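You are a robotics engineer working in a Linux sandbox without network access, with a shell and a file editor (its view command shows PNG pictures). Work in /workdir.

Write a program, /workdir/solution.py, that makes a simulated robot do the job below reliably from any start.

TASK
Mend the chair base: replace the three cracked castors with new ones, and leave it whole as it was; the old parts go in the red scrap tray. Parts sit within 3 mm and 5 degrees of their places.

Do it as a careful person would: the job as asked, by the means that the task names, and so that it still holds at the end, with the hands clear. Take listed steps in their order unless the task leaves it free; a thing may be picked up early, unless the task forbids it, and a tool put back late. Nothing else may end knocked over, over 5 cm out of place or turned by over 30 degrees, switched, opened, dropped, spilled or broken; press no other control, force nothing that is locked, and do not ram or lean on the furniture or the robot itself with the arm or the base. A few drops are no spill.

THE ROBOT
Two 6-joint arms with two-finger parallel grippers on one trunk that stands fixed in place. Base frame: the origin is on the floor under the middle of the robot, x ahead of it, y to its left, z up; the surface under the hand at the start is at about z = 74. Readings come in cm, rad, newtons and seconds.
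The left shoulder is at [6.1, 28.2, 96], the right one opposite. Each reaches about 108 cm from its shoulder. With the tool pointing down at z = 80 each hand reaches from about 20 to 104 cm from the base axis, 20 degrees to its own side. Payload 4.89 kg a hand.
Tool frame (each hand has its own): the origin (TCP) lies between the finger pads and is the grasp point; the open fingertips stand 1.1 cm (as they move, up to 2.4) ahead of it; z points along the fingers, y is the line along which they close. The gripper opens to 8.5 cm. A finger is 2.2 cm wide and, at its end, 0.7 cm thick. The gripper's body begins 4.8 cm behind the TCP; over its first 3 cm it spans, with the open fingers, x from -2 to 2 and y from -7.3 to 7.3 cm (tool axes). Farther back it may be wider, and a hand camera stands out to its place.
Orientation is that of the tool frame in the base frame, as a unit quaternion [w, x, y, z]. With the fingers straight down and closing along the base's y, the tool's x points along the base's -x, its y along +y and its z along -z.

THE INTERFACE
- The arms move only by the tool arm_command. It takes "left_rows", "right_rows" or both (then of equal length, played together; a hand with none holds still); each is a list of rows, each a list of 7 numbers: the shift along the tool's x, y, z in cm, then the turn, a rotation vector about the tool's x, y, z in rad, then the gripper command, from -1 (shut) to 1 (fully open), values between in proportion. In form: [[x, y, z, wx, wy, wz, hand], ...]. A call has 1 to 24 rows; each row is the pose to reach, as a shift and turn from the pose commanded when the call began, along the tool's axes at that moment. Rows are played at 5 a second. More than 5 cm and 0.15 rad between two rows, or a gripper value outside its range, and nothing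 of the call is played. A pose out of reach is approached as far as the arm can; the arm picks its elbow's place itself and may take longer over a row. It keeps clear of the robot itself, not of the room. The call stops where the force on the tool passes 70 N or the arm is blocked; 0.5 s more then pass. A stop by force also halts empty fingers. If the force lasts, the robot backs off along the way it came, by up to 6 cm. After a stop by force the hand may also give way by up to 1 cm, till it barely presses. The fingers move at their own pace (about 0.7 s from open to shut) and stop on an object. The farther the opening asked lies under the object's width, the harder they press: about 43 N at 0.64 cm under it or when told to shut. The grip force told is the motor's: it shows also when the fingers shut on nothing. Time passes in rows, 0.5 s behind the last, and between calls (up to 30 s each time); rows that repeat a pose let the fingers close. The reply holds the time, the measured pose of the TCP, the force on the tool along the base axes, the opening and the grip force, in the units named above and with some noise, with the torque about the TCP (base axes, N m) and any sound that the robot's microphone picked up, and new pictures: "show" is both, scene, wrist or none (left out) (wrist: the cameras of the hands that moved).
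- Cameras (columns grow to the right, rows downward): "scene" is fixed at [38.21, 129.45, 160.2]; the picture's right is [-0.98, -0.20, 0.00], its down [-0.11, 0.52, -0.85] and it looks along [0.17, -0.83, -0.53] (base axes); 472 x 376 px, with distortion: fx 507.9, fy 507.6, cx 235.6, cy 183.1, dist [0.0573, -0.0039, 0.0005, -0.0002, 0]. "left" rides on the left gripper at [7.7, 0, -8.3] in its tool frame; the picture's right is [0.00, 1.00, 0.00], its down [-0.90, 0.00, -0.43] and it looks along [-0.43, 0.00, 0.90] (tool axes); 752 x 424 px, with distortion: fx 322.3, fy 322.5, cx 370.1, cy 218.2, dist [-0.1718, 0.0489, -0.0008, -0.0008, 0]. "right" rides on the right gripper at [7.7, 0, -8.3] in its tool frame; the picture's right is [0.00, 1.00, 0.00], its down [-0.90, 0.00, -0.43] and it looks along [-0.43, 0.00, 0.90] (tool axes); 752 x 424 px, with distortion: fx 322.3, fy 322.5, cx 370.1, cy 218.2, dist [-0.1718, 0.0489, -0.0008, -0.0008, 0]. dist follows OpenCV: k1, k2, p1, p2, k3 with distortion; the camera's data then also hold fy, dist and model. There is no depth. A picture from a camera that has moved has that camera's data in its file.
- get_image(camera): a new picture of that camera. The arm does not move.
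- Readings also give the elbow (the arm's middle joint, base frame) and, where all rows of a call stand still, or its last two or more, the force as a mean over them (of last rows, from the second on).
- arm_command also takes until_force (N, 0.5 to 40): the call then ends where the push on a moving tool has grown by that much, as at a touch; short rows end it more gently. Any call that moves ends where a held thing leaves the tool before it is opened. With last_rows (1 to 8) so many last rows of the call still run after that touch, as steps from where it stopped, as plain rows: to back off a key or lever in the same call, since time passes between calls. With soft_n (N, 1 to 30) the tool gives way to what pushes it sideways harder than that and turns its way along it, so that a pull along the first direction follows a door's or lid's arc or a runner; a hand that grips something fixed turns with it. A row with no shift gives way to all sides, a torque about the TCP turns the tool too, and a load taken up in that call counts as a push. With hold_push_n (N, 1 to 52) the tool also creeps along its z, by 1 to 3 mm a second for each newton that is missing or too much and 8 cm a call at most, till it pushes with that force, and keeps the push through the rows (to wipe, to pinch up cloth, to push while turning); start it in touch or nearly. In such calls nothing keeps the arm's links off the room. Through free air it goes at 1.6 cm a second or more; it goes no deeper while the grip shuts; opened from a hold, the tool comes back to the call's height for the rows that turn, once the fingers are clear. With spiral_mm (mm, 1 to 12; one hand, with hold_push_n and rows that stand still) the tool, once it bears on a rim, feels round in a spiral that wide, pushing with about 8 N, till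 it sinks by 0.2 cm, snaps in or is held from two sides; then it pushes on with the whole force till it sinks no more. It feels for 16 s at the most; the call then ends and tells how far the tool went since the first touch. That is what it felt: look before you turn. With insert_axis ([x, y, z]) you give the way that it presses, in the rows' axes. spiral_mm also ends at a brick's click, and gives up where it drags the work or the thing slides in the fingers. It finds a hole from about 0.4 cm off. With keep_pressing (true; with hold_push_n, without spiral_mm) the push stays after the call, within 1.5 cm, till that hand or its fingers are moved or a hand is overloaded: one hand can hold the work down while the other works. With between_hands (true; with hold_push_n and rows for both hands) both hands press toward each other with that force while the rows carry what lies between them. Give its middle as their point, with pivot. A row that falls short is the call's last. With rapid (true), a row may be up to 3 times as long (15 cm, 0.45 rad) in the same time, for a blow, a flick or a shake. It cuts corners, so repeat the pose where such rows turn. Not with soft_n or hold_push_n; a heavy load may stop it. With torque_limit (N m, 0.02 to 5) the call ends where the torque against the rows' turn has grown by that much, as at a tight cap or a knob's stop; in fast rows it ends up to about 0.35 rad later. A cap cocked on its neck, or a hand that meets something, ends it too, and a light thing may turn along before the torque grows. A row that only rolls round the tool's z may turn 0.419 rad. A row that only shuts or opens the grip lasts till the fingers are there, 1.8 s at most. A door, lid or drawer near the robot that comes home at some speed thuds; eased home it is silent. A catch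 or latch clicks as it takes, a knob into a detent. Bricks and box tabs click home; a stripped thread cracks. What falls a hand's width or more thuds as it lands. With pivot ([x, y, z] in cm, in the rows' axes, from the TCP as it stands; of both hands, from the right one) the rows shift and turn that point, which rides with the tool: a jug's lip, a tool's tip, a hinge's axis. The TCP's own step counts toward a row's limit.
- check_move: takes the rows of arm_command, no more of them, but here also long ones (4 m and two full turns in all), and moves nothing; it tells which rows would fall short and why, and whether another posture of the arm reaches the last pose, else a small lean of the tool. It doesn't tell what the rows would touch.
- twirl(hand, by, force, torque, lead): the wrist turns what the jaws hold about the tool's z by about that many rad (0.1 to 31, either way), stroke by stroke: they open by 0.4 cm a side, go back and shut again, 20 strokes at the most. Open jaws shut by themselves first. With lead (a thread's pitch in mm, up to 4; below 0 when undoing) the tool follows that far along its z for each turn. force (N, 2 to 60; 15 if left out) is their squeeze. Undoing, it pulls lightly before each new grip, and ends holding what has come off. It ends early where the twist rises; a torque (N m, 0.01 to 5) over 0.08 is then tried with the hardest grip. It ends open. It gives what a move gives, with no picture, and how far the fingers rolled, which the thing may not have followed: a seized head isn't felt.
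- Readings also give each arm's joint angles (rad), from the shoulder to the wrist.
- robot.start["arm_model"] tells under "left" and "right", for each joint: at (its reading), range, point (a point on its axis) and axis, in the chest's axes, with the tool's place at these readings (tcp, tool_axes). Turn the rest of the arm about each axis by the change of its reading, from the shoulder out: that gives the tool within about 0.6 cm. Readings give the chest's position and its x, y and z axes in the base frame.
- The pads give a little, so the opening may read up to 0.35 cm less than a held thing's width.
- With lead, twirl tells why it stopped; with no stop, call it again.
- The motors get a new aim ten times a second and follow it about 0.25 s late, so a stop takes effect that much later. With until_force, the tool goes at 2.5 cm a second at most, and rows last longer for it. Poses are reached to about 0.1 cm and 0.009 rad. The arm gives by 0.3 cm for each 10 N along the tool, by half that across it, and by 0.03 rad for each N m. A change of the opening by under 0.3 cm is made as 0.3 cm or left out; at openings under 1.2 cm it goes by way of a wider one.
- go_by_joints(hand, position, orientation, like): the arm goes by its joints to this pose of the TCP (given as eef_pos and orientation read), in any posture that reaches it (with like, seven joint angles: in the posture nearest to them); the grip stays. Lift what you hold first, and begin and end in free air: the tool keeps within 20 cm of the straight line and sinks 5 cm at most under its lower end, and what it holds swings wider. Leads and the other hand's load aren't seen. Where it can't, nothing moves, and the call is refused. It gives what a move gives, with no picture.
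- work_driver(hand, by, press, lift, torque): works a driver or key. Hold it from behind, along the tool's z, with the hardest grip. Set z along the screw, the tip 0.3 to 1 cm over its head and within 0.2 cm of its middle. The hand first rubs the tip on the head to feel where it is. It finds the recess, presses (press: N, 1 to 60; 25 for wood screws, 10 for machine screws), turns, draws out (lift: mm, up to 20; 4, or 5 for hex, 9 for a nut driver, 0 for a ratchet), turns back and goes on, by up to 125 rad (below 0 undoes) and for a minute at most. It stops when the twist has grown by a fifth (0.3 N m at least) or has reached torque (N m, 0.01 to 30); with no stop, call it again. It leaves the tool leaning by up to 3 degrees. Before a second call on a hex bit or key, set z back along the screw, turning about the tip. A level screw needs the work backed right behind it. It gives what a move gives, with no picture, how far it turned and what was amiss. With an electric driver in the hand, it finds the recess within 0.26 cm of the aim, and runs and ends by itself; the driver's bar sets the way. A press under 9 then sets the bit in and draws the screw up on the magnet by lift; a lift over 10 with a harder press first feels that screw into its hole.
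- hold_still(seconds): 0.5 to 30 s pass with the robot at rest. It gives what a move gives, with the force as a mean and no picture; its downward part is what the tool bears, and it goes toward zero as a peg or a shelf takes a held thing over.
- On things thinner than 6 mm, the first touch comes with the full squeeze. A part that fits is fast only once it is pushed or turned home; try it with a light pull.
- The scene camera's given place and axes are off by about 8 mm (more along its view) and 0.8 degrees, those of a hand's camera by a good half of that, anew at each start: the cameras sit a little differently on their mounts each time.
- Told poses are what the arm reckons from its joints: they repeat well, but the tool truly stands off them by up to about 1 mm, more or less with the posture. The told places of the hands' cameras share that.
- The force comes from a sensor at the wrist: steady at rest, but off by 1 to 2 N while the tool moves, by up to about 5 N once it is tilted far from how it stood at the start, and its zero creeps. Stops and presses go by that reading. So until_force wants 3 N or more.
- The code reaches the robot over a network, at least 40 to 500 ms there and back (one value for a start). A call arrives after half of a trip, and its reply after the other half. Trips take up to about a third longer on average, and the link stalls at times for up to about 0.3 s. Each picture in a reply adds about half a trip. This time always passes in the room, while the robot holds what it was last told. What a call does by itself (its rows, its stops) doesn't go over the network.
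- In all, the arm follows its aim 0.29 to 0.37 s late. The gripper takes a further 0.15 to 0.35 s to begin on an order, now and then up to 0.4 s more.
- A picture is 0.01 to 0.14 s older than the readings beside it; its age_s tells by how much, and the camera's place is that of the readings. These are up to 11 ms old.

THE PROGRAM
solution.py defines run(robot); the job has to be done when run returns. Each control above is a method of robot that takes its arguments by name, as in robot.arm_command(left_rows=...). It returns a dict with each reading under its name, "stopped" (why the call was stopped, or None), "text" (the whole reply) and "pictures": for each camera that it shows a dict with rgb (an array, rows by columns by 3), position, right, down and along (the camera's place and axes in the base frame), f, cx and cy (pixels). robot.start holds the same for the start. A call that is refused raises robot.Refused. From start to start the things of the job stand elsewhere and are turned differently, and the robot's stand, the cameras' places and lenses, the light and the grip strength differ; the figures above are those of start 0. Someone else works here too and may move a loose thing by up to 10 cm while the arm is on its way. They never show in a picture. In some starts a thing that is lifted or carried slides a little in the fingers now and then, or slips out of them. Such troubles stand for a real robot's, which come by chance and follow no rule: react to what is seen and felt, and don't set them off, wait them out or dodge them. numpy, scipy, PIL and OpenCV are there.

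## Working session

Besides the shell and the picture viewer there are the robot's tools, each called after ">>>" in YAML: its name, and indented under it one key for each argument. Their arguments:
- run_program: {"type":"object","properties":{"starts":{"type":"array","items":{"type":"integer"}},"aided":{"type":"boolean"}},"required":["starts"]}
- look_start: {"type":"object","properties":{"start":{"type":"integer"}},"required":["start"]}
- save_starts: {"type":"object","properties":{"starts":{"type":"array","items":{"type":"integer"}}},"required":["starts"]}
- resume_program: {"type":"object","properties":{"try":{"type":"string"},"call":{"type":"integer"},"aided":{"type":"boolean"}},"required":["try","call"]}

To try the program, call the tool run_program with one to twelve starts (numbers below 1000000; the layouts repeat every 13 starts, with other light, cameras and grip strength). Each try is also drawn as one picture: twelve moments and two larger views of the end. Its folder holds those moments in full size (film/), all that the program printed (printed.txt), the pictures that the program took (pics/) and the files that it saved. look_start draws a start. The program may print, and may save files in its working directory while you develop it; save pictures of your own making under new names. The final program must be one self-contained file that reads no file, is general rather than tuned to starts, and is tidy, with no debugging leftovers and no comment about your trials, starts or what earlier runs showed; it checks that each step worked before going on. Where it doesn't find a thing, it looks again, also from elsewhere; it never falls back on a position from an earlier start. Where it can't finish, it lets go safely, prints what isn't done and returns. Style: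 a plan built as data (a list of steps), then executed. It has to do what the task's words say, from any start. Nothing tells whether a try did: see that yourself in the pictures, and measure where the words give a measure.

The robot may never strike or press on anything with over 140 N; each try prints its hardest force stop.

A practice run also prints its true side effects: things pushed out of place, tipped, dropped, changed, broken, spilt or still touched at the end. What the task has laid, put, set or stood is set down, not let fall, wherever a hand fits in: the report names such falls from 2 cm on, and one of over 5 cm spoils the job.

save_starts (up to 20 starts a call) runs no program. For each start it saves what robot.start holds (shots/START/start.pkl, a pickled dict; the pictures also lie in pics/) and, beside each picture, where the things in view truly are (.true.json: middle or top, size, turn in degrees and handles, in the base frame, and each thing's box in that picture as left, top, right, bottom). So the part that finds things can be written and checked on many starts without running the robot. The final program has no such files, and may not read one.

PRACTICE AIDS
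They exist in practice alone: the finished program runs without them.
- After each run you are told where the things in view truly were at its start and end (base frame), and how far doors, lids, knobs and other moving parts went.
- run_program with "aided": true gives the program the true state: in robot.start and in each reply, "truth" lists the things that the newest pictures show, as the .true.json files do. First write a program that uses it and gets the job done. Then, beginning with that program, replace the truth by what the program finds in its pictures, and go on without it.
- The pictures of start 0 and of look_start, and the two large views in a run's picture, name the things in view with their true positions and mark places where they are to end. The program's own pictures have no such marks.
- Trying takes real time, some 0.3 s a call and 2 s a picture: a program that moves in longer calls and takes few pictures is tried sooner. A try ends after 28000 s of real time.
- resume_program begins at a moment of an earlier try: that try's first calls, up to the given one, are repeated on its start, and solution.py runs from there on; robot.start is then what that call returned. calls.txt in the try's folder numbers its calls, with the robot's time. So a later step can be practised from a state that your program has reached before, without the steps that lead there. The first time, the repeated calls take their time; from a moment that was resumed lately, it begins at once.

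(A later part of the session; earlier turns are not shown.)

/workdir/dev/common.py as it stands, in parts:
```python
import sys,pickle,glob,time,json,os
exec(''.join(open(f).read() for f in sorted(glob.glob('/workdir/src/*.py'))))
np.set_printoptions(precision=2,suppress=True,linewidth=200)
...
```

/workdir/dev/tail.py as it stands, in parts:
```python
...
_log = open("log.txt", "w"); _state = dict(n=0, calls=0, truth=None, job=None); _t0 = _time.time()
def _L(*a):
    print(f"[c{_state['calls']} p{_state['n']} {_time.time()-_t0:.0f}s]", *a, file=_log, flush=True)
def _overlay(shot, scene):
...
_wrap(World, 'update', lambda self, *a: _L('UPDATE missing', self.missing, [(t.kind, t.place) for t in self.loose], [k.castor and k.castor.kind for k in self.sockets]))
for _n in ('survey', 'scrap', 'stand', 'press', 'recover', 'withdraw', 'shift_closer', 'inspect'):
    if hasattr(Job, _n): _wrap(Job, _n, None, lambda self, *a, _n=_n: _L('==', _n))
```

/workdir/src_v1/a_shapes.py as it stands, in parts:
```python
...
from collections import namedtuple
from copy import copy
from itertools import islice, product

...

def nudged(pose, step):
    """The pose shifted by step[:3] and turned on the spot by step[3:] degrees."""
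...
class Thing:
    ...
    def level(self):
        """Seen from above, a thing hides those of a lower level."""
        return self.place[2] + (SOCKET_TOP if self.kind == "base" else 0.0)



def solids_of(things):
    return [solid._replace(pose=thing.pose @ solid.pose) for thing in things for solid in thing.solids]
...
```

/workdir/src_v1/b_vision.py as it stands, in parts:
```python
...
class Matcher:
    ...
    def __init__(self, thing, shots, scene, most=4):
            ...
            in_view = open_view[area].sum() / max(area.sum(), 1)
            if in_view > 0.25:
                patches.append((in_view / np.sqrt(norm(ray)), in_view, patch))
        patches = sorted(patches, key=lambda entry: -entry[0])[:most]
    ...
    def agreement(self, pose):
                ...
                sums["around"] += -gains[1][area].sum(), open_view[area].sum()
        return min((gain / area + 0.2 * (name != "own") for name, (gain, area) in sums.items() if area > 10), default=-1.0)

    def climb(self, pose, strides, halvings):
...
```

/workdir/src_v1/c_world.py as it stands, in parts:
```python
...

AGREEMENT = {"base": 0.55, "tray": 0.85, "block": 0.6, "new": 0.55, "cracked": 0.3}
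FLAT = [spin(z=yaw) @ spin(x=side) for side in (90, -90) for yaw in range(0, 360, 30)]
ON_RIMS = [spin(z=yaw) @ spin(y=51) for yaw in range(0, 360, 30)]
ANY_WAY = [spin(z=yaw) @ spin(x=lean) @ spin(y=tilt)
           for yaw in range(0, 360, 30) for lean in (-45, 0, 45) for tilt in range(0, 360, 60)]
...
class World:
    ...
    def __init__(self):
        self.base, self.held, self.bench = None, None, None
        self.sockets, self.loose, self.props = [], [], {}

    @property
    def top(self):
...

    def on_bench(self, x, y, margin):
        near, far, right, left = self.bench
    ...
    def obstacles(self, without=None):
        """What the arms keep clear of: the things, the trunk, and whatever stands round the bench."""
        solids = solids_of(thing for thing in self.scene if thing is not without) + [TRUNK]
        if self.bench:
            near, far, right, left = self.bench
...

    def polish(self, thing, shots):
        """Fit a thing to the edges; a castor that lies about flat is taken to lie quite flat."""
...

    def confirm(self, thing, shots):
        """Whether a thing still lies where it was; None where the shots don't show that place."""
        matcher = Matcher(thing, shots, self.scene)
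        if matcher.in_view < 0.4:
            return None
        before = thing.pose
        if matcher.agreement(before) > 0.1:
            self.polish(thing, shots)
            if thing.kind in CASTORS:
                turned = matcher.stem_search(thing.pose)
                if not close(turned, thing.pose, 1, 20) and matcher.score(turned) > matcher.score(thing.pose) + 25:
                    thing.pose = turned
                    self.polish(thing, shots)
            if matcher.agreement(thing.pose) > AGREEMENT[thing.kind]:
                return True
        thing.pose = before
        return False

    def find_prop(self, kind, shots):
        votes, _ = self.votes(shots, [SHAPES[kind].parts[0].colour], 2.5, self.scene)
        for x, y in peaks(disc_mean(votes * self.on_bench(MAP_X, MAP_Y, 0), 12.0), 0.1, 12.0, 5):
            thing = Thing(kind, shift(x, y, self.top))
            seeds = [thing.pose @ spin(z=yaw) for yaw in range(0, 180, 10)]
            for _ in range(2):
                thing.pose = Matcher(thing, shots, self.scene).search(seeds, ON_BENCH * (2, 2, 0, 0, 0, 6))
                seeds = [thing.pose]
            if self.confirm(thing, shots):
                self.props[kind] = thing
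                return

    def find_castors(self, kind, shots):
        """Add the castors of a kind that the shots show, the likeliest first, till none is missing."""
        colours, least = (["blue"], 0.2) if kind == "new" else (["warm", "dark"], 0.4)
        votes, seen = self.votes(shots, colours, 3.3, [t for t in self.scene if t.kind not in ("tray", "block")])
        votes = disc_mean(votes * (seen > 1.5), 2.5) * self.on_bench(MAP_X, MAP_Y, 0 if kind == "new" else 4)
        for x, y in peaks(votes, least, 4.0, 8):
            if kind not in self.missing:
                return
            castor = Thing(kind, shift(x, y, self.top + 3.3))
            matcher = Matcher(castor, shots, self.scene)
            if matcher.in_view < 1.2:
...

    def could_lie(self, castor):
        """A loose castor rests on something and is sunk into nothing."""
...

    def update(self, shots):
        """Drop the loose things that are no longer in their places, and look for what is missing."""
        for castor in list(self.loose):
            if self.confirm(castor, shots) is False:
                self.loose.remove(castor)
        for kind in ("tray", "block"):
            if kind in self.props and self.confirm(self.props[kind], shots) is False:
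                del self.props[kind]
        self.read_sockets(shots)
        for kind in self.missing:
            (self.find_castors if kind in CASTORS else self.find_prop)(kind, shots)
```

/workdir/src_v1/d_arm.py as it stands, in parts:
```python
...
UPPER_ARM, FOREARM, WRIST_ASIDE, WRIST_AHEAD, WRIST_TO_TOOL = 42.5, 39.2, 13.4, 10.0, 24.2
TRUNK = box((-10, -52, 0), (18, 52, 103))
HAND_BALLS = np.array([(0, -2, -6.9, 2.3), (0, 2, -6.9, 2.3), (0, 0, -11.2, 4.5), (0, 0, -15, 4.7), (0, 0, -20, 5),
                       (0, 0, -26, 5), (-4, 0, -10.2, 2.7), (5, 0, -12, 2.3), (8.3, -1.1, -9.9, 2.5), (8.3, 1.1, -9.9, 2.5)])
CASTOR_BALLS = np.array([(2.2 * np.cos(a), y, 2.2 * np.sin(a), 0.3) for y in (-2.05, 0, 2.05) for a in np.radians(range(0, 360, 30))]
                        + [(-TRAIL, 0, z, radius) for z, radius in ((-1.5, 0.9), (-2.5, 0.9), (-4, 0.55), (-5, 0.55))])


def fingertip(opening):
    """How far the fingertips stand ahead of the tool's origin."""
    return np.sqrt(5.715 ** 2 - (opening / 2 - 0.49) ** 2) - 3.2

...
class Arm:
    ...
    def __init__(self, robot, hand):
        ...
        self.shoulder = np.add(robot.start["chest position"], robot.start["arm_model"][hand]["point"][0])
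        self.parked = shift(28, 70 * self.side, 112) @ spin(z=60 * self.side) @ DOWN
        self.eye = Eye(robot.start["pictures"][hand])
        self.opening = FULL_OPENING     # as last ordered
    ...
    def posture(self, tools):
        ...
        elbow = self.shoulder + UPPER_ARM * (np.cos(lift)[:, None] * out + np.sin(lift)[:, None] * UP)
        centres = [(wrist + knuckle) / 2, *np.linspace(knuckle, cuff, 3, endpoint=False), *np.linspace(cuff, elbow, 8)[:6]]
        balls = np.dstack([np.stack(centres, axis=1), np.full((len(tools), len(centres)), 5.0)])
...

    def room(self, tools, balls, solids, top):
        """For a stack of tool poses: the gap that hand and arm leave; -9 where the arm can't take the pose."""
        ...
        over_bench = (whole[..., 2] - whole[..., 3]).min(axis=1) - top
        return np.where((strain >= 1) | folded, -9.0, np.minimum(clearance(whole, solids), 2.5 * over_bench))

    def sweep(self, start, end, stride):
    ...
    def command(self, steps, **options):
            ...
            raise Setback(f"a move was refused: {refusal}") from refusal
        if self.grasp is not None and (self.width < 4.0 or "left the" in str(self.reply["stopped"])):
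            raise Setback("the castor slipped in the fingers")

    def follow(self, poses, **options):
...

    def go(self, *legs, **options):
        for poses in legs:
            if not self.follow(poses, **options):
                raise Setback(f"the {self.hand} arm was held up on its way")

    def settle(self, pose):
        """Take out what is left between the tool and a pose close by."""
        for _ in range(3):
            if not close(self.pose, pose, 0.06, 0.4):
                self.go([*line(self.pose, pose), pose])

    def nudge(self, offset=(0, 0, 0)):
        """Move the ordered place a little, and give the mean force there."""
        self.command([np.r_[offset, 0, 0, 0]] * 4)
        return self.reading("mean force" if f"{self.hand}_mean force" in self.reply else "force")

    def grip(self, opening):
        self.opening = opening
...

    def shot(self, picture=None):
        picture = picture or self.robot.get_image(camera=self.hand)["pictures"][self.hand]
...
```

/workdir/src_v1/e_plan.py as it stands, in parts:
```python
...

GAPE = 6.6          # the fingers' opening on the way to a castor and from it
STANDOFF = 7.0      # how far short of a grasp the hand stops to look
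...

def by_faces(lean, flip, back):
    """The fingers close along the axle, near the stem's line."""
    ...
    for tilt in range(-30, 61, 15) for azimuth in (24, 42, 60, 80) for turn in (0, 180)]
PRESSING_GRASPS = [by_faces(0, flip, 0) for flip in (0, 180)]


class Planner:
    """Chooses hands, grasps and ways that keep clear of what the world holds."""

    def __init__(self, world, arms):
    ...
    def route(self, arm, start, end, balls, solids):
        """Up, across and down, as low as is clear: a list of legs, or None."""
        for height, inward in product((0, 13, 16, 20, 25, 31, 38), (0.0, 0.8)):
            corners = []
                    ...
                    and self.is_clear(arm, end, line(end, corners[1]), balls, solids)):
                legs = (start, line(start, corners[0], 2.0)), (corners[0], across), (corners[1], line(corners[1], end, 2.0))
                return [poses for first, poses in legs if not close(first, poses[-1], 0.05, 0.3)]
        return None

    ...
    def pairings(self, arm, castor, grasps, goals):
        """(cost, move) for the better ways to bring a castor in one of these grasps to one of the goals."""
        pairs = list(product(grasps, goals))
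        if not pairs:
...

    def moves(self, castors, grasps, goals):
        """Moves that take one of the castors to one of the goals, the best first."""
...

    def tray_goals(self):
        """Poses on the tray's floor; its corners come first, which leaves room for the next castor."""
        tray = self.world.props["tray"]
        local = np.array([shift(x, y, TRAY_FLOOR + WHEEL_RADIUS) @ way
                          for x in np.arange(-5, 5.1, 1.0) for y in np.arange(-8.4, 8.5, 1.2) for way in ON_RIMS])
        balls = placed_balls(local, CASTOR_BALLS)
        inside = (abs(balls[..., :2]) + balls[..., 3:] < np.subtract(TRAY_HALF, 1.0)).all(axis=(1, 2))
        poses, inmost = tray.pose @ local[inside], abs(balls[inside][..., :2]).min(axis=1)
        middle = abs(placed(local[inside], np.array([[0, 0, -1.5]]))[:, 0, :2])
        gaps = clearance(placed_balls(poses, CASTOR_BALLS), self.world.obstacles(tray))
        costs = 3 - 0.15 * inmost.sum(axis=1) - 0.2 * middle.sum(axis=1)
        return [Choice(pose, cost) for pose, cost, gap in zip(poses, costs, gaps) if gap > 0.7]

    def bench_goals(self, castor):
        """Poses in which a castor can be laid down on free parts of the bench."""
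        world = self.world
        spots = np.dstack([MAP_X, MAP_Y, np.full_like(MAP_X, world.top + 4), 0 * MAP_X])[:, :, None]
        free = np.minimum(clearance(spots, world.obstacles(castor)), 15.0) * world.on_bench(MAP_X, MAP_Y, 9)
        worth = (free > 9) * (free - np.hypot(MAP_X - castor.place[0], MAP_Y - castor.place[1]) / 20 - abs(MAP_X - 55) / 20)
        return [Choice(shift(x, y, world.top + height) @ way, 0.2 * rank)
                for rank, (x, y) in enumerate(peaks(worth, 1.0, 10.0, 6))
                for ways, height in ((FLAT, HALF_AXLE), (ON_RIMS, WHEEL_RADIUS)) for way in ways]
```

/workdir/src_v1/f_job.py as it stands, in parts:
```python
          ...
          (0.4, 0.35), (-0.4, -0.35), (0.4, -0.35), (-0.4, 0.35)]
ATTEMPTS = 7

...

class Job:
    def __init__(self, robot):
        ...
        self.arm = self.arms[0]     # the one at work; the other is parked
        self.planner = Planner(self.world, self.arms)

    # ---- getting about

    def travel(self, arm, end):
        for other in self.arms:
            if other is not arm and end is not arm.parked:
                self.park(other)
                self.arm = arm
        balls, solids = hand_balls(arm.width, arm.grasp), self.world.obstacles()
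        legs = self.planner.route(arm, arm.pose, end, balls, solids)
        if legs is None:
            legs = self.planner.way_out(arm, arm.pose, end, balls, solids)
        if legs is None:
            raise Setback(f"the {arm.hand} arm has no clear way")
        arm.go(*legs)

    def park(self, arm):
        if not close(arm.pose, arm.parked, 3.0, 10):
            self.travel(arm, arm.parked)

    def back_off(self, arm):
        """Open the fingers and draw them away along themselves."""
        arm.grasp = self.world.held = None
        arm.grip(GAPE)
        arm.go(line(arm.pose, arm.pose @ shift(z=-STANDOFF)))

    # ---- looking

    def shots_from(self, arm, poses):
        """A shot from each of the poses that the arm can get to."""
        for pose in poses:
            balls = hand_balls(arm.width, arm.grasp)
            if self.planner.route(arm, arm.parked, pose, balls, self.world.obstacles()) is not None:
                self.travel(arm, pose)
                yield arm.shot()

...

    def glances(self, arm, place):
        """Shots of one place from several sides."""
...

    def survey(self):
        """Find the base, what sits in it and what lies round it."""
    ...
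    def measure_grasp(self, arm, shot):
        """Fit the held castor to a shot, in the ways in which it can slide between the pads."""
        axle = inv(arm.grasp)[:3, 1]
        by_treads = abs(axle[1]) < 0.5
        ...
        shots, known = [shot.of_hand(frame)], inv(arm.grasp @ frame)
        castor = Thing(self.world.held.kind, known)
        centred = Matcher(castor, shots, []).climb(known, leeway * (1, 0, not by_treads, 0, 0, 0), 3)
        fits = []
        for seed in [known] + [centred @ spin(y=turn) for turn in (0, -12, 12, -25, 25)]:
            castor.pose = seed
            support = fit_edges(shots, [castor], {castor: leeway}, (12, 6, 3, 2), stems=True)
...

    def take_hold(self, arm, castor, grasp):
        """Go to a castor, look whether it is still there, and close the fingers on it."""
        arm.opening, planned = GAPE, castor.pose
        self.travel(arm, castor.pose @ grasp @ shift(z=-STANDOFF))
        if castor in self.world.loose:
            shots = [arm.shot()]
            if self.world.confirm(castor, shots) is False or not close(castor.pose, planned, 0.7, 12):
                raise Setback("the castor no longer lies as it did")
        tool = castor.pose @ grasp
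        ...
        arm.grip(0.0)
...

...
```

```bash
cd /workdir && cat > /tmp/ed.py <<'E'
import re
def sub(path, old, new):
    s = open(path).read()
    assert s.count(old) == 1, (path, s.count(old), old[:60])
    open(path, 'w').write(s.replace(old, new))
def cut(path, first, last, new):
    """replace from marker first up to (not including) marker last"""
    s = open(path).read()
    assert s.count(first) == 1, (path, s.count(first), first)
    i = s.index(first); j = s.index(last, i) if last else len(s)
    open(path, 'w').write(s[:i] + new + s[j:])
A, B, C, D, E, F = ['/workdir/src/' + n for n in 'a_shapes.py b_vision.py c_world.py d_arm.py e_plan.py f_job.py'.split()]
E
cp /tmp/ed.py dev/ed.py
cat > /tmp/e1.py <<'EOF'
exec(open('/workdir/dev/ed.py').read())
sub(A, '''else 0.0)



def solids_of''', '''else 0.0)


def solids_of''')
# ---- vision
sub(B, "            if in_view > 0.25:\n", "            if in_view > (0.25 if thing.kind in CASTORS else 0.1):\n")
sub(B, '''        return min((gain / area + 0.2 * (name != "own") for name, (gain, area) in sums.items() if area > 10), default=-1.0)
''', '''        means = [gain / area + 0.2 * (name != "own") for name, (gain, area) in sums.items() if area > 10]
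        return min(means, default=-1.0)
''')
# ---- world
sub(C, '"tray": 0.85', '"tray": 0.55')
sub(C, '''ANY_WAY =''', '''ON_BARREL = [spin(z=yaw) @ spin(y=-111) for yaw in range(0, 360, 30)]
ANY_WAY =''')
sub(C, '''        self.sockets, self.loose, self.props = [], [], {}
''', '''        self.sockets, self.loose, self.props = [], [], {}
        self.strayed = {}       # props no longer seen in their places, which the arms avoid all the same
''')
sub(C, '''        solids = solids_of(thing for thing in self.scene if thing is not without) + [TRUNK]
''', '''        things = self.scene + [prop for kind, prop in self.strayed.items() if kind not in self.props]
        solids = solids_of(thing for thing in things if thing is not without) + [TRUNK]
''')
cut(C, "    def polish(self", "    def could_lie", '''    def confirm(self, thing, shots):
        """Whether a thing lies about where it is thought to, which is then refined; None if the shots can't tell."""
        matcher, before = Matcher(thing, shots, self.scene), thing.pose
        is_castor = thing.kind in CASTORS
        if matcher.in_view < (0.5 if is_castor else 0.15):
            return None
        if matcher.agreement(before) > 0.1:
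            leeway, spans = ((0.3, 0.3, 0, 0, 0, 0), (6, 3)) if is_castor else ((0.5, 0.5, 0, 0, 0, 3), (10, 5, 3))
            fit_edges(shots, list(dict.fromkeys([*self.scene, thing])), {thing: leeway}, spans)
            if matcher.agreement(thing.pose) > AGREEMENT[thing.kind]:
                return True
        thing.pose = before
        return False

    def find_prop(self, kind, shots):
        votes, _ = self.votes(shots, [SHAPES[kind].parts[0].colour], 2.5, self.scene)
        best = AGREEMENT[kind]
        for x, y in peaks(disc_mean(votes * self.on_bench(MAP_X, MAP_Y, 0), 12.0), 0.1, 12.0, 5):
            thing = Thing(kind, shift(x, y, self.top))
            seeds = [thing.pose @ spin(z=yaw) for yaw in range(0, 180, 10)]
            for _ in range(2):
                matcher = Matcher(thing, shots, self.scene)
                thing.pose = matcher.search(seeds, ON_BENCH * (2, 2, 0, 0, 0, 6))
                seeds = [thing.pose]
            if matcher.in_view > 0.9 and self.confirm(thing, shots) and matcher.agreement(thing.pose) > best:
                best, self.props[kind] = matcher.agreement(thing.pose), thing

    def find_castors(self, kind, shots):
        """Add the castors of a kind that the shots show, the likeliest first, till none is missing."""
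        colours, least = (["blue"], 0.2) if kind == "new" else (["warm", "dark"], 0.4)
        votes, seen = self.votes(shots, colours, 3.3, [t for t in self.scene if t.kind not in ("tray", "block")])
        votes = disc_mean(votes * (seen > 1.5), 2.5) * self.on_bench(MAP_X, MAP_Y, 0 if kind == "new" else 4)
        for x, y in peaks(votes, least, 4.0, 8):
            if kind not in self.missing:
                return
            castor = Thing(kind, shift(x, y, self.top + 3.3))
            matcher = Matcher(castor, shots, self.scene)
            if matcher.in_view < 1.2:
                continue
            flat = matcher.search([shift(x, y, self.top + HALF_AXLE) @ way for way in FLAT], ON_BENCH * STRIDES)
            castor.pose = matcher.stem_search(matcher.climb(flat, STRIDES * (1, 1, 1, 0, 0, 0), 3))
            if matcher.agreement(castor.pose) < 0.85:
                leaning = matcher.search([shift(*castor.place) @ way for way in ANY_WAY], STRIDES, 5)
                castor.pose = max(castor.pose, matcher.stem_search(leaning), key=matcher.score)
            apart = all(norm(castor.place - other.place) > 4.0 for other in self.loose)
            if not apart or matcher.agreement(castor.pose) < 0.1:
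                continue
            self.polish(castor, shots)
            turned = matcher.stem_search(castor.pose)
            if not close(turned, castor.pose, 1, 20):
                castor.pose = turned
                self.polish(castor, shots)
            if matcher.agreement(castor.pose) > AGREEMENT[kind] and self.could_lie(castor):
                self.loose.append(castor)

    def polish(self, castor, shots):
        """Fit a castor to the edges; one that lies about flat is taken to lie quite flat."""
        scene = [*self.scene, castor]
        fit_edges(shots, scene, {castor: (0.5, 0.5, 0.5, 10, 10, 10)}, (6, 3))
        axle = castor.pose[:3, 1] * np.sign(castor.pose[2, 1])
        if axle[2] > np.cos(np.radians(7)):
            sunk = self.top + HALF_AXLE - castor.place[2]
            castor.pose = nudged(castor.pose, np.r_[0, 0, sunk * (sunk > -0.25), np.degrees(np.cross(axle, UP))])
            fit_edges(shots, scene, {castor: (0.3, 0.3, 0, 0, 0, 10)}, (4, 2))

''')
cut(C, "    def update(self", None, '''    def update(self, shots):
        """Drop the loose things that are no longer in their places, and look for what is missing."""
        for kind in ("tray", "block"):
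            if kind in self.props and self.confirm(self.props[kind], shots) is False:
                self.strayed[kind] = self.props.pop(kind)
        self.loose = [castor for castor in self.loose if self.confirm(castor, shots) is not False]
        self.read_sockets(shots)
        for kind in self.missing:
            (self.find_castors if kind in CASTORS else self.find_prop)(kind, shots)
''')
# ---- arm
cut(D, "HAND_BALLS =", "def fingertip", '''HAND_BALLS = np.array([(0, -2, -6.9, 2.3), (0, 2, -6.9, 2.3), (0, 0, -11.2, 4.5), (0, 0, -15, 4.7), (0, 0, -20, 5),
                       (0, 0, -26, 5), (-4, 0, -10.2, 2.7), (5, 0, -12, 2.3),
                       (8.3, -1.1, -9.9, 2.5), (8.3, 1.1, -9.9, 2.5)])
CASTOR_BALLS = np.array([(2.2 * np.cos(a), y, 2.2 * np.sin(a), 0.3)
                         for y in (-2.05, 0, 2.05) for a in np.radians(range(0, 360, 30))]
                        + [(-TRAIL, 0, z, radius) for z, radius in ((-1.5, 0.9), (-2.5, 0.9), (-4, 0.55), (-5, 0.55))])


''')
sub(D, '''        self.parked = shift(28, 70 * self.side, 112) @ spin(z=60 * self.side) @ DOWN
''', '''        x, y, z = self.shoulder - (0, WRIST_ASIDE * self.side, 0)
        self.parked = shift(x + 32, y, z + 44) @ DOWN
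        self.other_arm = [Solid(shift(x, -y, z + 25), (10.5, 10.5, 35), 10.5),
                          Solid(shift(x + 20, -y - 6 * self.side, z + 58), (27, 16, 20))]
''')
cut(D, "        centres = [(wrist + knuckle)", "    def room", '''        centres = [(wrist + knuckle) / 2, *np.linspace(knuckle, cuff, 4)[:3], *np.linspace(cuff, elbow, 8)[:6]]
        balls = np.dstack([np.stack(centres, axis=1), np.full((len(tools), len(centres)), 5.0)])
        twists = ramp(abs(angles[:, 1:] + (15, 0, 0)), np.array([55, 42, 155]), np.array([85, 62, 170]))
        strain = np.max([ramp(stretch, 74, 80), ramp(stretch, 26, 18), ramp(ahead, 16, 8),
                         ramp(norm((wrist - self.shoulder)[:, :2], axis=1), 28, 21), *twists.T], axis=0)
        return strain, balls

''')
sub(D, '''        return np.where((strain >= 1) | folded, -9.0, np.minimum(clearance(whole, solids), 2.5 * over_bench))
''', '''        gaps = np.minimum(clearance(whole, solids + self.other_arm), 2.5 * over_bench)
        return np.where((strain >= 1) | folded, -9.0, gaps)
''')
sub(D, '''        if self.grasp is not None and (self.width < 4.0 or "left the" in str(self.reply["stopped"])):
            raise Setback("the castor slipped in the fingers")
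''', '''        if "left the tool" in str(self.reply["stopped"]) or self.grasp is not None and self.width < 4.0:
            raise Setback("the castor slipped out of the fingers")
''')
cut(D, "    def go(self", "    def nudge", '''    def go(self, *legs, **options):
        """Follow the legs of a way; an arm that is held up goes back as it came."""
        trail = [self.pose]
        for poses in legs:
            trail += [*poses, poses[-1], poses[-1]]
            if not self.follow(poses, **options):
                reached = np.argmin([norm(between(self.pose, pose)) for pose in trail])
                self.follow([*line(self.pose, trail[reached]), *trail[:reached][::-1]])
                raise Setback(f"the {self.hand} arm was held up on its way")

    def settle(self, pose):
        """Take out what is left between the tool and a pose close by."""
        for _ in range(2):
            if not close(self.pose, pose, 0.08, 0.4):
                self.go([*line(self.pose, pose), pose])

''')
cut(D, "    def shot(self", None, '''    def shot(self):
        picture = self.robot.get_image(camera=self.hand)["pictures"][self.hand]
        return Shot(picture, self.eye, self.pose, hand_parts(self.width, self.grasp))
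''')
# ---- planner
sub(E, "GAPE = 6.6 ", "GAPE = 6.2 ")
cut(E, "def by_faces", "PRESSING_GRASPS", '''def by_one_wheel(side, tilt, azimuth):
    """The fingertips close on the tread of the nearer wheel only, and so miss the stem wherever it is."""
    out = 0.95 + 0.85 * np.cos(np.radians(tilt)) + 1.1 * abs(np.sin(np.radians(tilt)))
    return shift(y=side * out) @ across_wheels(side, tilt, azimuth) @ shift(z=-0.8)


def by_faces(lean, flip, back):
    """The fingers close along the axle, near the stem's line."""
    return shift(-0.8, 0, -0.3) @ spin(y=-lean) @ DOWN @ spin(z=flip) @ shift(z=-back)


def shows_stem(grasp):
    x, _, z = placed(grasp, CAMERA)[0]
    return not -75 < np.degrees(np.arctan2(-x, z)) < 50


FACE_GRASPS = [Choice(by_faces(lean, flip, 0.8), abs(lean - 25) / 50 + flip / 180)
               for lean in range(-125, 126, 15) for flip in (0, 180)]
TREAD_GRASPS = [Choice(across_wheels(side, tilt, azimuth), abs(tilt - 40) / 40 + abs(azimuth - 32) / 60)
                for side in (-1, 1) for tilt in (20, 30, 40, 48) for azimuth in (24, 36, 48, 60)]
FITTING_GRASPS = TREAD_GRASPS + [grasp for grasp in FACE_GRASPS if shows_stem(grasp.pose)]
ALL_GRASPS = (
    TREAD_GRASPS + [Choice(grasp.pose, 0.3) for grasp in FACE_GRASPS]
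    + [Choice(across_wheels(side, tilt, azimuth + turn), 0.3 + abs(tilt) / 120) for side in (-1, 1)
       for tilt in range(-30, 61, 15) for azimuth in (24, 42, 60, 80) for turn in (0, 180)]
    + [Choice(by_one_wheel(side, tilt, azimuth), 1.2 + abs(tilt) / 200) for side in (-1, 1)
       for tilt in range(-90, 91, 15) for azimuth in range(0, 360, 15)])
''')
sub(D, "TRUNK = box", "CAMERA, CAMERA_AXIS = np.array([7.7, 0, -8.3]), np.array([-0.43, 0, 0.903])\nTRUNK = box")
sub(E, "product((0, 13, 16, 20, 25, 31, 38), (0.0, 0.8))", "product((10, 13, 16, 20, 25, 31, 38), (0.0, 0.8))")
sub(E, '''                legs = (start, line(start, corners[0], 2.0)), (corners[0], across), (corners[1], line(corners[1], end, 2.0))
                return [poses for first, poses in legs if not close(first, poses[-1], 0.05, 0.3)]
''', '''                legs = line(start, corners[0], 2.0), across, line(corners[1], end, 2.0)
                return [leg for first, leg in zip((start, *corners), legs) if not close(first, leg[-1], 0.05, 0.3)]
''')
cut(E, "        pairs = list(product(grasps, goals))", "    def moves", '''        if not grasps or not goals:
            return []
        tools = (np.array([g.pose for g in goals]) @ np.array([[g.pose] for g in grasps])).reshape(-1, 4, 4)
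        prices = np.add.outer([g.cost for g in grasps], [g.cost for g in goals]).ravel()
        order = np.flatnonzero(tools[:, 2, 2] < -0.15)
        order = order[np.argsort(prices[order])][:40000]
        strain = arm.posture(tools[order])[0] if len(order) else np.zeros(0)
        order, least = order[strain < 1], (prices[order] + strain)[strain < 1]
        order, least = order[np.argsort(least)], np.sort(least)
        solids, found = self.world.obstacles(castor), []
        for first in range(0, min(len(order), 12000), 200):
            if len(found) > 5 and (first > 3000 or min(cost for cost, _ in found) < least[first]):
                break
            batch = order[first:first + 200]
            for index, cost in zip(batch, prices[batch] + self.costs(arm, tools[batch], solids)):
                if cost < np.inf:
                    grasp, goal = divmod(index, len(goals))
                    found.append((cost, Move(arm, castor, grasps[grasp].pose, goals[goal].pose)))
        return found

''')
cut(E, "    def tray_goals", None, '''    def tray_goals(self):
        """Poses on the tray's floor; its corners come first, which leaves room for the next castor."""
        tray = self.world.props["tray"]
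        rests = [Choice(shift(x, y, TRAY_FLOOR) @ pose, cost) for pose, cost in resting_poses(0.6, 0.0, 0.6)
                 for x in np.arange(-5, 5.1, 1.0) for y in np.arange(-8.4, 8.5, 1.2)]
        local, costs = map(np.array, zip(*rests))
        balls = placed_balls(local, CASTOR_BALLS)
        inside = (abs(balls[..., :2]) + balls[..., 3:] < np.subtract(TRAY_HALF, 1.0)).all(axis=(1, 2))
        middle = placed(local, np.array([[0, 0, -1.5]]))[:, 0, :2]
        costs = costs + 3 - 0.15 * abs(balls[..., :2]).min(axis=1).sum(axis=1) - 0.2 * abs(middle).sum(axis=1)
        poses = tray.pose @ local[inside]
        gaps = clearance(placed_balls(poses, CASTOR_BALLS), self.world.obstacles(tray))
        return [Choice(pose, cost) for pose, cost, gap in zip(poses, costs[inside], gaps) if gap > 0.7]

    def bench_goals(self, castor):
        """Poses in which a castor can be laid down on free parts of the bench."""
        world = self.world
        spots = np.dstack([MAP_X, MAP_Y, np.full_like(MAP_X, world.top + 4), 0 * MAP_X])[:, :, None]
        free = np.minimum(clearance(spots, world.obstacles(castor)), 15.0) * world.on_bench(MAP_X, MAP_Y, 9)
        detour = np.hypot(MAP_X - castor.place[0], MAP_Y - castor.place[1]) + abs(MAP_X - 55)
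        return [Choice(shift(x, y, world.top) @ pose, cost + 0.2 * rank)
                for rank, (x, y) in enumerate(peaks((free > 9) * (free - detour / 20), 1.0, 10.0, 6))
                for pose, cost in resting_poses(0.0, 1.5, 2.5)]
''')
sub(E, '''

class Planner:''', '''

def resting_poses(*costs):
    """The ways in which a castor lies still on a level surface: flat, on rims and stem, on rims and barrel."""
    kinds = zip((FLAT, ON_RIMS, ON_BARREL), (HALF_AXLE, WHEEL_RADIUS, WHEEL_RADIUS), costs)
    return [Choice(raised(way, height), cost) for ways, height, cost in kinds for way in ways]


class Planner:''')
EOF
python3 /tmp/e1.py && ./build.sh
cat > dev/mc.py <<'E'
# Monte Carlo: castors in random resting poses, pushed up against things; can the planner get them?
exec(open('/workdir/dev/rs.py').read())
from multiprocessing import Pool
class R: start = pickle.load(open('/workdir/shots/0/start.pkl', 'rb'))
def setup(i):
    rng = np.random.default_rng(i); s = 1 + i % 12
    d = pickle.load(open(f'/workdir/dev/world{s}.pkl', 'rb'))
    w = World(); w.base = Thing('base', d['base']); w.bench = Bench(*d['bench']); w.sockets = [Socket(n, w.base) for n in range(5)]
    w.props = {k: Thing(k, p) for k, p in d['props'].items()}
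    near = sorted(w.sockets, key=lambda k: k.mouth[0])[:3]; target = near[rng.integers(3)]
    for k in w.sockets:
        if k not in near: k.castor = Thing('new', k.seat(0))
    while True:
        kind = rng.choice(3, p=(.6, .25, .15)); way = [FLAT[12*rng.integers(2)], ON_RIMS[0], ON_BARREL[0]][kind]
        p = w.base.place + (rng.uniform(-26, 15), rng.uniform(-45, 45), 2.35 if kind == 0 else 2.5)
        pose = shift(*p) @ spin(z=rng.uniform(0, 360)) @ way
        c = Thing('new', pose)
        if w.in_tray(c): pose = raised(pose, .4)
        gap = lambda q: clearance(placed_balls(q, CASTOR_BALLS), w.obstacles())
        if gap(pose) < 0: continue
        if i % 2:   # rolled up against something
            a = rng.uniform(0, 6.3); step = shift(.1*np.cos(a), .1*np.sin(a))
            for _ in range(150):
                if gap(step @ pose) < 0: break
                pose = step @ pose
            else: continue
        c.pose = pose
        if w.on_bench(*c.place[:2], 2): break
    w.loose = [c]
    return w, Planner(w, [Arm(R, 'left'), Arm(R, 'right')]), c, target, kind
def one(i):
    w, P, c, target, kind = setup(i); t = time.time()
    r = 'direct' if any(P.moves([c], FITTING_GRASPS, P.socket_goals(target))) else 'relay' if any(P.moves([c], ALL_GRASPS, P.bench_goals(c))) else 'NONE'
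    rel = c.place - w.base.place
    return i, r, kind, round(time.time()-t, 1), round(norm(rel[:2]), 1), round((np.degrees(np.arctan2(rel[1], rel[0]))) % 72 - 36), w.in_tray(c), c.place[:2].round().tolist()
if __name__ == '__main__':
    res = Pool(2).map(one, range(int(sys.argv[1])))
    for par in (0, 1):
        print('touching' if par else 'random', {k: [sum(r[1] == o and r[2] == k and r[0] % 2 == par for r in res) for o in ('direct', 'relay', 'NONE')] for k in range(3)})
    print('time', np.percentile([r[3] for r in res], (50, 90, 100)))
    for r in res:
        if r[1] == 'NONE': print(*r, end=' | ')
E
time OMP_NUM_THREADS=1 OPENBLAS_NUM_THREADS=1 python3 dev/mc.py 240
```

```text
1542 solution.py
random {0: [48, 21, 4], 1: [30, 3, 0], 2: [7, 7, 0]}
touching {0: [20, 40, 7], 1: [10, 16, 11], 2: [1, 14, 1]}
time [ 0.3   0.61 10.4 ]
5 NONE 0 10.4 18.0 0 False [46.0, 10.0] | 45 NONE 1 0.2 16.3 13 False [66.0, 19.0] | 52 NONE 0 0.2 44.7 12 True [60.0, -34.0] | 55 NONE 0 0.2 9.5 32 False [61.0, -5.0] | 69 NONE 0 0.2 17.9 1 False [88.0, 16.0] | 73 NONE 0 0.2 18.0 3 False [46.0, -6.0] | 77 NONE 1 0.2 27.8 9 False [52.0, 35.0] | 91 NONE 1 0.2 20.7 30 True [74.0, -20.0] | 93 NONE 0 0.2 18.1 -4 False [70.0, 23.0] | 109 NONE 1 0.2 11.8 -19 False [71.0, -15.0] | 114 NONE 0 0.2 20.1 6 False [66.0, 18.0] | 115 NONE 1 0.2 15.7 9 False [54.0, -2.0] | 116 NONE 0 0.2 17.9 8 False [72.0, 7.0] | 131 NONE 1 0.2 15.9 -9 False [62.0, 16.0] | 155 NONE 1 0.2 13.0 -15 False [52.0, 3.0] | 171 NONE 2 0.2 9.9 -26 False [52.0, 3.0] | 181 NONE 1 0.2 17.5 -7 False [57.0, -21.0] | 182 NONE 0 0.2 19.3 -2 False [63.0, -28.0] | 183 NONE 1 0.2 17.0 -7 False [52.0, -5.0] | 213 NONE 1 0.2 14.2 -16 False [66.0, -7.0] | 221 NONE 0 0.2 9.5 -36 False [57.0, 16.0] | 235 NONE 1 0.2 23.9 12 False [57.0, 21.0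] | 237 NONE 0 0.7 18.0 1 False [69.0, -12.0] | 
real	1m17.048s
user	2m12.853s
sys	0m1.421s
```

```bash
cd /workdir && cat > /tmp/e2.py <<'EOF'
exec(open('/workdir/dev/ed.py').read())
cut(F, "ATTEMPTS = 7", "class Job", '''ATTEMPTS, ROUNDS = 6, 3

Step = namedtuple("Step", "words action socket", defaults=[None])


def viewpoint(target, yaw, lean, distance):
    """The tool's pose that has the hand camera look at a point."""
    return shift(*target) @ spin(z=yaw) @ spin(y=lean) @ DOWN @ shift(*(-CAMERA - distance * CAMERA_AXIS))


''')
sub(F, '''        self.planner = Planner(self.world, self.arms)
''', '''        self.planner = Planner(self.world, self.arms)
        self.setbacks = 0           # in a row
''')
cut(F, "    def travel(self", "    # ---- looking", '''    def travel(self, arm, end):
        if end is not arm.parked:
            self.park(next(other for other in self.arms if other is not arm))
            self.arm = arm
        balls, solids = hand_balls(max(arm.width, arm.opening), arm.grasp), self.world.obstacles()
        legs = self.planner.route(arm, arm.pose, end, balls, solids)
        if legs is None:
            legs = self.planner.way_out(arm, arm.pose, end, balls, solids)
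        if legs is not None:
            arm.go(*legs)
        elif end is arm.parked or close(arm.pose, arm.parked, 3.0, 10):
            raise Setback(f"the {arm.hand} arm has no clear way")
        else:
            self.park(arm)
            self.travel(arm, end)

    def park(self, arm):
        if not close(arm.pose, arm.parked, 3.0, 10):
            self.travel(arm, arm.parked)

    def back_off(self, arm):
        """Open the fingers and draw them away along themselves, as far as there is room."""
        arm.grasp = self.world.held = None
        arm.grip(GAPE)
        start, solids = arm.pose, self.world.obstacles()
        for distance in np.linspace(STANDOFF, 1.0, 4):
            way = line(start, start @ shift(z=-distance))
            if self.planner.is_clear(arm, start, way, HAND_BALLS, solids):
                arm.follow(way)
                return

''')
cut(F, "    def glances(self", "    def survey", '''    def look_again(self, place):
        """Look at a place from several sides, and make out afresh what lies there."""
        arm, world = self.arm, self.world
        x, y, _ = place - arm.shoulder
        target, swing = (*place[:2], world.top), np.degrees(np.arctan2(y, x))
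        poses = [viewpoint(target, swing + yaw, lean, 36) @ shift(x=-3) for yaw, lean in GLANCES]
        shots = list(islice(self.shots_from(arm, poses), 4))
        world.loose = [castor for castor in world.loose if norm(castor.place - target) > 8 or world.scrapped(castor)]
        if shots:
            world.update(shots)

''')
sub(C, '''    def on_bench(self''', '''    def scrapped(self, castor):
        return castor.kind == "cracked" and self.in_tray(castor)

    def on_bench(self''')
sub(F, '''        """Fit the held castor to a shot, in the ways in which it can slide between the pads."""
''', '''        """Fit a new castor in the hand to a shot, in the ways in which it can slide between the pads."""
''')
sub(F, '''        castor = Thing(self.world.held.kind, known)
        centred = Matcher(castor, shots, []).climb(known, leeway * (1, 0, not by_treads, 0, 0, 0), 3)
        fits = []
        for seed in [known] + [centred @ spin(y=turn) for turn in (0, -12, 12, -25, 25)]:
''', '''        castor = Thing("new", known)
        centred = Matcher(castor, shots, []).climb(known, leeway * (1, 0, not by_treads, 0, 0, 0), 3)
        fits = []
        for seed in [known] + [centred @ spin(y=turn) for turn in (0, -12, 12, -25, 25)]:
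''')
cut(F, "    def take_hold", "    def pull_out", '''    def take_hold(self, arm, castor, grasp):
        """Go to a castor, look whether it is still there, and close the fingers on it."""
        arm.opening, planned = GAPE, castor.pose
        self.planner.failed.append(planned @ grasp)
        self.focus = castor.place
        self.travel(arm, planned @ grasp @ shift(z=-STANDOFF))
        if castor in self.world.loose:
            if self.world.confirm(castor, [arm.shot()]) is False or not close(castor.pose, planned, 0.7, 1):
                raise Setback("the castor no longer lies as it did")
        tool = castor.pose @ grasp
        arm.go([tool @ shift(z=-back) for back in np.arange(STANDOFF - 1, -0.5, -1)], until_force=8)
        arm.settle(tool)
        arm.grip(0.0)
        if not 4.3 < arm.width < 5.3:
            raise Setback("the fingers did not close on the wheels")
        self.planner.failed.pop()

    def pick_up(self, move):
        arm, castor, world = move.arm, move.castor, self.world
        self.take_hold(arm, castor, move.grasp)
        if castor in world.loose:
            world.loose.remove(castor)
        else:
            self.pull_out(arm, next(socket for socket in world.sockets if socket.castor is castor))
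        arm.grasp, world.held = move.grasp, castor
        if castor.kind == "new":
            self.measure_grasp(arm, arm.shot())

''')
sub(F, '''        self.setbacks = 0           # in a row
''', '''        self.setbacks = 0           # in a row
        self.focus = None           # where to look after a setback
''')
cut(F, "    def fetch(self", "    def goal_in_reach", '''    def fetch(self, kind, castors, grasps, goals):
        """Pick up one of the castors so that it can be taken to a goal, by way of the bench if need be."""
        held = self.world.held
        if held and held.kind == kind:
            if (self.setbacks < 2 or kind == "cracked") and self.goal_in_reach(goals) is not None:
                return
            castors, grasps = ([held], ALL_GRASPS) if kind == "cracked" else ([held, *castors], grasps)
        self.lay_aside()
        for _ in range(3):
            move = next(self.planner.moves(castors, grasps, goals), None)
            if move:
                return self.pick_up(move)
            self.shift_closer(castors, grasps, goals)
        raise Setback("no grasp leads to the castor's place")

    def shift_closer(self, castors, grasps, goals):
        """Lay one of the castors in the open, if possible so that a hand can take it on to a goal."""
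        planner = self.planner

        def leads_on(move):
            lies, move.castor.pose = move.castor.pose, move.goal
            onward = any(planner.moves([move.castor], grasps, goals))
            move.castor.pose = lies
            return onward

        moves = [move for castor in castors
                 for move in islice(planner.moves([castor], ALL_GRASPS, planner.bench_goals(castor)), 20)]
        if not moves:
            raise Setback("no castor can be got hold of")
        move = next(filter(leads_on, moves), moves[0])
        self.pick_up(move)
        self.set_down([Choice(nudged(move.goal, np.r_[np.zeros(5), turn]), abs(turn)) for turn in (0, -10, 10)])

''')
cut(F, "    def carry(self", "    def feel_in", '''    def carry(self, goals):
        """Bring the held castor over the best goal, and see there whether it still sits as it did."""
        arm = self.arm
        for _ in range(4):
            goal, grasp = self.goal_in_reach(goals), arm.grasp
            if goal is None:
                break
            self.planner.failed.append(goal @ grasp)
            self.focus = None
            self.travel(arm, self.planner.hover(goal) @ grasp)
            self.planner.failed.pop()
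            shot = arm.shot()
            if self.world.held.kind == "new":
                self.measure_grasp(arm, shot)
            if close(arm.grasp, grasp, 0.4, 5):
                return goal, shot
        raise Setback("the castor can't be brought to its place as it is held")

    def set_down(self, goals):
        """Lower the held castor till it touches, and let go."""
        arm, world, castor = self.arm, self.world, self.world.held
        goal, shot = self.carry(goals)
        castor.pose = goal
        if world.in_tray(castor):
            tray = world.props["tray"]
            planned = tray.pose
            if world.confirm(tray, [shot]) is False or not close(tray.pose, planned, 0.7, 4):
                raise Setback("the tray no longer stands where it did")
        tool = goal @ arm.grasp
        self.planner.failed.append(tool)
        arm.settle(self.planner.hover(goal) @ arm.grasp)
        start = arm.pose
        free = (arm.follow(line(start, raised(tool, 1.2)), until_force=5)
                and arm.follow(line(arm.pose, raised(tool, -2.0), 0.14), until_force=4))
        if free or arm.pose[2, 3] > tool[2, 3] + 1.3 + min(self.setbacks, 2):
            arm.go(line(arm.pose, start))
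            raise Setback("the castor did not come to rest where it should")
        self.planner.failed.pop()
        world.loose.append(castor)
        self.focus = castor.place
        self.back_off(arm)
        if world.confirm(castor, [arm.shot()]) is False:
            raise Setback("the castor did not stay where it was laid")

    def lay_aside(self):
        if self.world.held:
            self.world.held.pose = self.arm.pose @ inv(self.arm.grasp)
            self.set_down(self.planner.bench_goals(self.world.held))

''')
cut(F, "    def push_home", "    def holds_fast", '''    def push_home(self, arm, limit, depth):
        """Push down in small steps till the stem snaps in, the limit or the depth is reached; then ease off."""
        bias, start, force = arm.nudge(), arm.pose, np.zeros(3)
        for _ in range(20):
            force = arm.nudge([*np.clip(0.01 * force[:2], -0.08, 0.08), -0.25]) - bias
            if "snap" in str(arm.reply.get("heard")) or force[2] > limit or arm.pose[2, 3] < start[2, 3] - depth:
                break
        for _ in range(5):
            if force[2] > 2.5:
                force = arm.nudge([*np.clip(0.01 * force[:2], -0.08, 0.08), 0.035 * force[2]]) - bias
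        return bias

''')
cut(F, "    def scrap(self", "        arm, castor = self.arm, world.held\n        goal, _", '''    def scrap(self, socket=None):
        """Take the socket's cracked castor to the tray; without a socket, those that lie about."""
        world = self.world
        for _ in range(NUMBERS["cracked"] + 1):
            self.find_missing(["tray", "cracked"])
            if "tray" not in world.props:
                raise Setback("the scrap tray is not in sight")
            castors, grasps = [c for c in world.loose if c.kind == "cracked" and not world.in_tray(c)], ALL_GRASPS
            if socket and socket.holds("cracked"):
                castors, grasps = [socket.castor], FACE_GRASPS
            if not castors and not (world.held and world.held.kind == "cracked"):
                break
            goals = self.planner.tray_goals()
            self.fetch("cracked", castors, grasps, goals)
            self.set_down(goals)
        if "cracked" in world.missing:
            raise Setback("a cracked castor is not in sight")

    def stand(self, socket):
        """Stand a new castor in the socket."""
        world, goals = self.world, self.planner.socket_goals(socket)
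        if not socket.holds("new"):
            self.find_missing(["new"])
        if socket.holds("new"):
            return
        if socket.castor:
            raise Setback("the cracked castor is still in the socket")
        self.fetch("new", [castor for castor in world.loose if castor.kind == "new"], FITTING_GRASPS, goals)
''')
sub(F, '''        for along, across in SEARCH:
            seated = goal @ shift(across, along, 0) @ arm.grasp
''', '''        for along, across in SEARCH:
            closing = (goal @ arm.grasp)[:3, 1] * (1, 1, 0)
            seated = shift(*(across * closing + along * np.cross(UP, closing)) / norm(closing)) @ goal @ arm.grasp
''')
cut(F, "        castor.pose = raised(socket.seat(yaw), 0.1)", None, '''        castor.pose = raised(socket.seat(yaw), 0.1)
        self.take_hold(arm, castor, grasp)
        arm.go(tools)
        arm.settle(tools[-1])
        castor.pose = socket.seat(socket.heading)
        socket.fast = self.holds_fast(arm, self.push_home(arm, 45, 0.5))
        self.back_off(arm)
        if not socket.fast:
            self.press_with_fingertips(arm, castor.pose @ grasp)
            self.take_hold(arm, castor, grasp)
            socket.fast = self.holds_fast(arm, arm.nudge())
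            self.back_off(arm)
        if not socket.fast:
            raise Setback("the castor did not snap in")

    def press_with_fingertips(self, arm, tool):
        """Press on top of both wheels, harder than a grip on their faces could."""
        start, onto = arm.pose, raised(tool, WHEEL_RADIUS + fingertip(2.4) + 0.8)
        arm.grip(2.4)
        arm.go(line(start, onto, 0.5), until_force=8)
        self.push_home(arm, 58, 1.3)
        arm.go(line(arm.pose, start))

    def inspect(self):
        """Look the work over; what is amiss goes into the next plan."""
        world = self.world
        self.lay_aside()
        shots = list(self.tour(SURVEY, world.base.place))
        for socket in world.sockets:
            if socket.mended:
                seen = Matcher(socket.castor, shots, world.scene).agreement(socket.castor.pose) > 0.3
                socket.fast = seen and abs(wrapped(world.measure_heading(socket, shots) - socket.heading)) < 4
        world.update(shots)

    def withdraw(self):
        arm = self.arm
        if self.world.held and self.setbacks > 2:
            arm.follow(line(arm.pose, raised(arm.pose, self.world.top - arm.pose[2, 3]), 0.3), until_force=4)
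            self.back_off(arm)
        self.lay_aside()
        for arm in sorted(self.arms, key=lambda arm: arm is not self.arm):
            self.park(arm)

    def recover(self):
        """After a setback: get an empty hand free, and look afresh at the place where it happened."""
        arm = self.arm
        place = arm.pose[:3, 3] if self.focus is None else self.focus
        if arm.grasp is None or arm.width < 4.0:
            self.back_off(arm)
        if self.world.bench:
            self.look_again(place)

    def attempt(self, step):
        """Do a step, in several attempts if need be; whether it worked."""
        self.setbacks = min(self.setbacks, 1)
        for _ in range(ATTEMPTS):
            try:
                if self.setbacks:
                    with suppress(Setback):
                        self.recover()
                step.action(self, step.socket) if step.socket else step.action(self)
            except Setback as setback:
                print(f"{step.words}: {setback}")
                self.setbacks += 1
            else:
                self.setbacks = 0
                return True
        return False

    def carry_out(self, plan):
        """Do the steps in turn, but go no further at a socket where one has failed."""
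        failed = []
        for step in plan:
            if not (step.socket and step.socket in failed) and not self.attempt(step):
                failed.append(step.socket)
        return not failed


def mending_plan(world):
    """What is still to do: old castors out first, which leaves the most room, then the new ones in."""
    sockets = sorted((socket for socket in world.sockets if not socket.mended), key=lambda socket: socket.mouth[1])
    plan = [Step(f"scrap the cracked castor of leg {socket.number + 1}", Job.scrap, socket)
            for socket in sockets if socket.holds("cracked")]
    if len(plan) + sum(map(world.scrapped, world.loose)) < NUMBERS["cracked"]:
        plan.append(Step("scrap the cracked castors that have strayed", Job.scrap))
    for socket in sockets:
        if not socket.holds("new"):
            plan.append(Step(f"stand a new castor in leg {socket.number + 1}", Job.stand, socket))
        plan.append(Step(f"press the castor of leg {socket.number + 1} home", Job.press, socket))
    return plan


def run(robot):
    job = Job(robot)
    left = [Step("survey the bench", Job.survey)]
    if job.carry_out(left):
        left = mending_plan(job.world)
        for _ in range(ROUNDS):
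            if left:
                job.carry_out(left + [Step("look the work over", Job.inspect)])
                left = mending_plan(job.world)
    ending = [Step("take the hands away", Job.withdraw)]
    left += [] if job.carry_out(ending) else ending
    print("\\n".join(f"NOT DONE: {step.words}" for step in left) or "The chair base is mended.")
''')
sub(A, "from copy import copy\n", "from contextlib import suppress\nfrom copy import copy\n")
T = '/workdir/dev/tail.py'
sub(T, "    print(f\"[c{", "    _print(f\"[c{")
sub(T, "def _L(*a):", '''_print = print
def print(*a):
    _L('PRINT', *a); _state['said'] = _state.get('said', 0) + 1
    if _state['said'] < 5 or 'NOT DONE' in a[0] or 'mended' in a[0]: _print(str(a[0])[-110:] + f" ({_state['said']})")
def _L(*a):''')
sub(T, "'shift_closer', 'inspect'", "'shift_closer', 'inspect', 'press_with_fingertips', 'shove'")
open(T, 'a').write('''_wrap(World, 'measure_heading', lambda self, r, b, k, shots: _L('heading', k.number, k.castor.kind, round(r, 1), 'ref', round(k.heading, 1)))
_wrap(World, 'could_lie', lambda self, r, b, t: _L('FOUND', t.kind, t.place, r, _err(t.kind, t.pose)))
''')
EOF
python3 /tmp/e2.py && ./build.sh tail
```

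```text
1686 solution.py
```

```bash
cd /workdir && cat > /tmp/e3.py <<'EOF'
exec(open('/workdir/dev/ed.py').read())
cut(F, "    def holds_fast", "    # ---- the steps", '''    def holds_fast(self, arm, bias):
        """Try the castor with a light pull."""
        start, force = arm.pose, np.zeros(3)
        for _ in range(9):
            force = arm.nudge(0.14, force) - bias
            risen = arm.pose[2, 3] - start[2, 3]
            if force[2] < -6 or risen > 0.4:
                break
        arm.nudge(0.03 * force[2] if force[2] < -6 else -risen)
        return force[2] < -6

''')
sub(F, "force = arm.nudge([*np.clip(0.01 * force[:2], -0.08, 0.08), -0.25]) - bias", "force = arm.nudge(-0.25, force) - bias")
sub(F, "force = arm.nudge([*np.clip(0.01 * force[:2], -0.08, 0.08), 0.035 * force[2]]) - bias", "force = arm.nudge(0.035 * force[2], force) - bias")
sub(F, "force = arm.nudge([*np.clip(0.02 * force[:2], -0.1, 0.1), -sink]) - bias", "force = arm.nudge(-sink, 2 * force) - bias")
sub(F, "arm.nudge(0.3 * UP)", "arm.nudge(0.3)")
sub(F, "arm.nudge(0.12 * UP)", "arm.nudge(0.12)")
cut(D, "    def nudge(self", "        return self.reading(\"mean", '''    def nudge(self, rise=0.0, force=(0.0, 0.0)):
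        """Raise the ordered place a little while giving way sideways to a force; the mean force there."""
        self.command([np.r_[np.clip(force[:2], -10, 10) / 100, rise, 0, 0, 0]] * 4)
''')
sub(F, '''        if "cracked" in world.missing:
            raise''', '''        if "cracked" in world.missing and not socket:
            raise''')
EOF
python3 /tmp/e3.py && ./build.sh tail
```

```text
1688 solution.py
```

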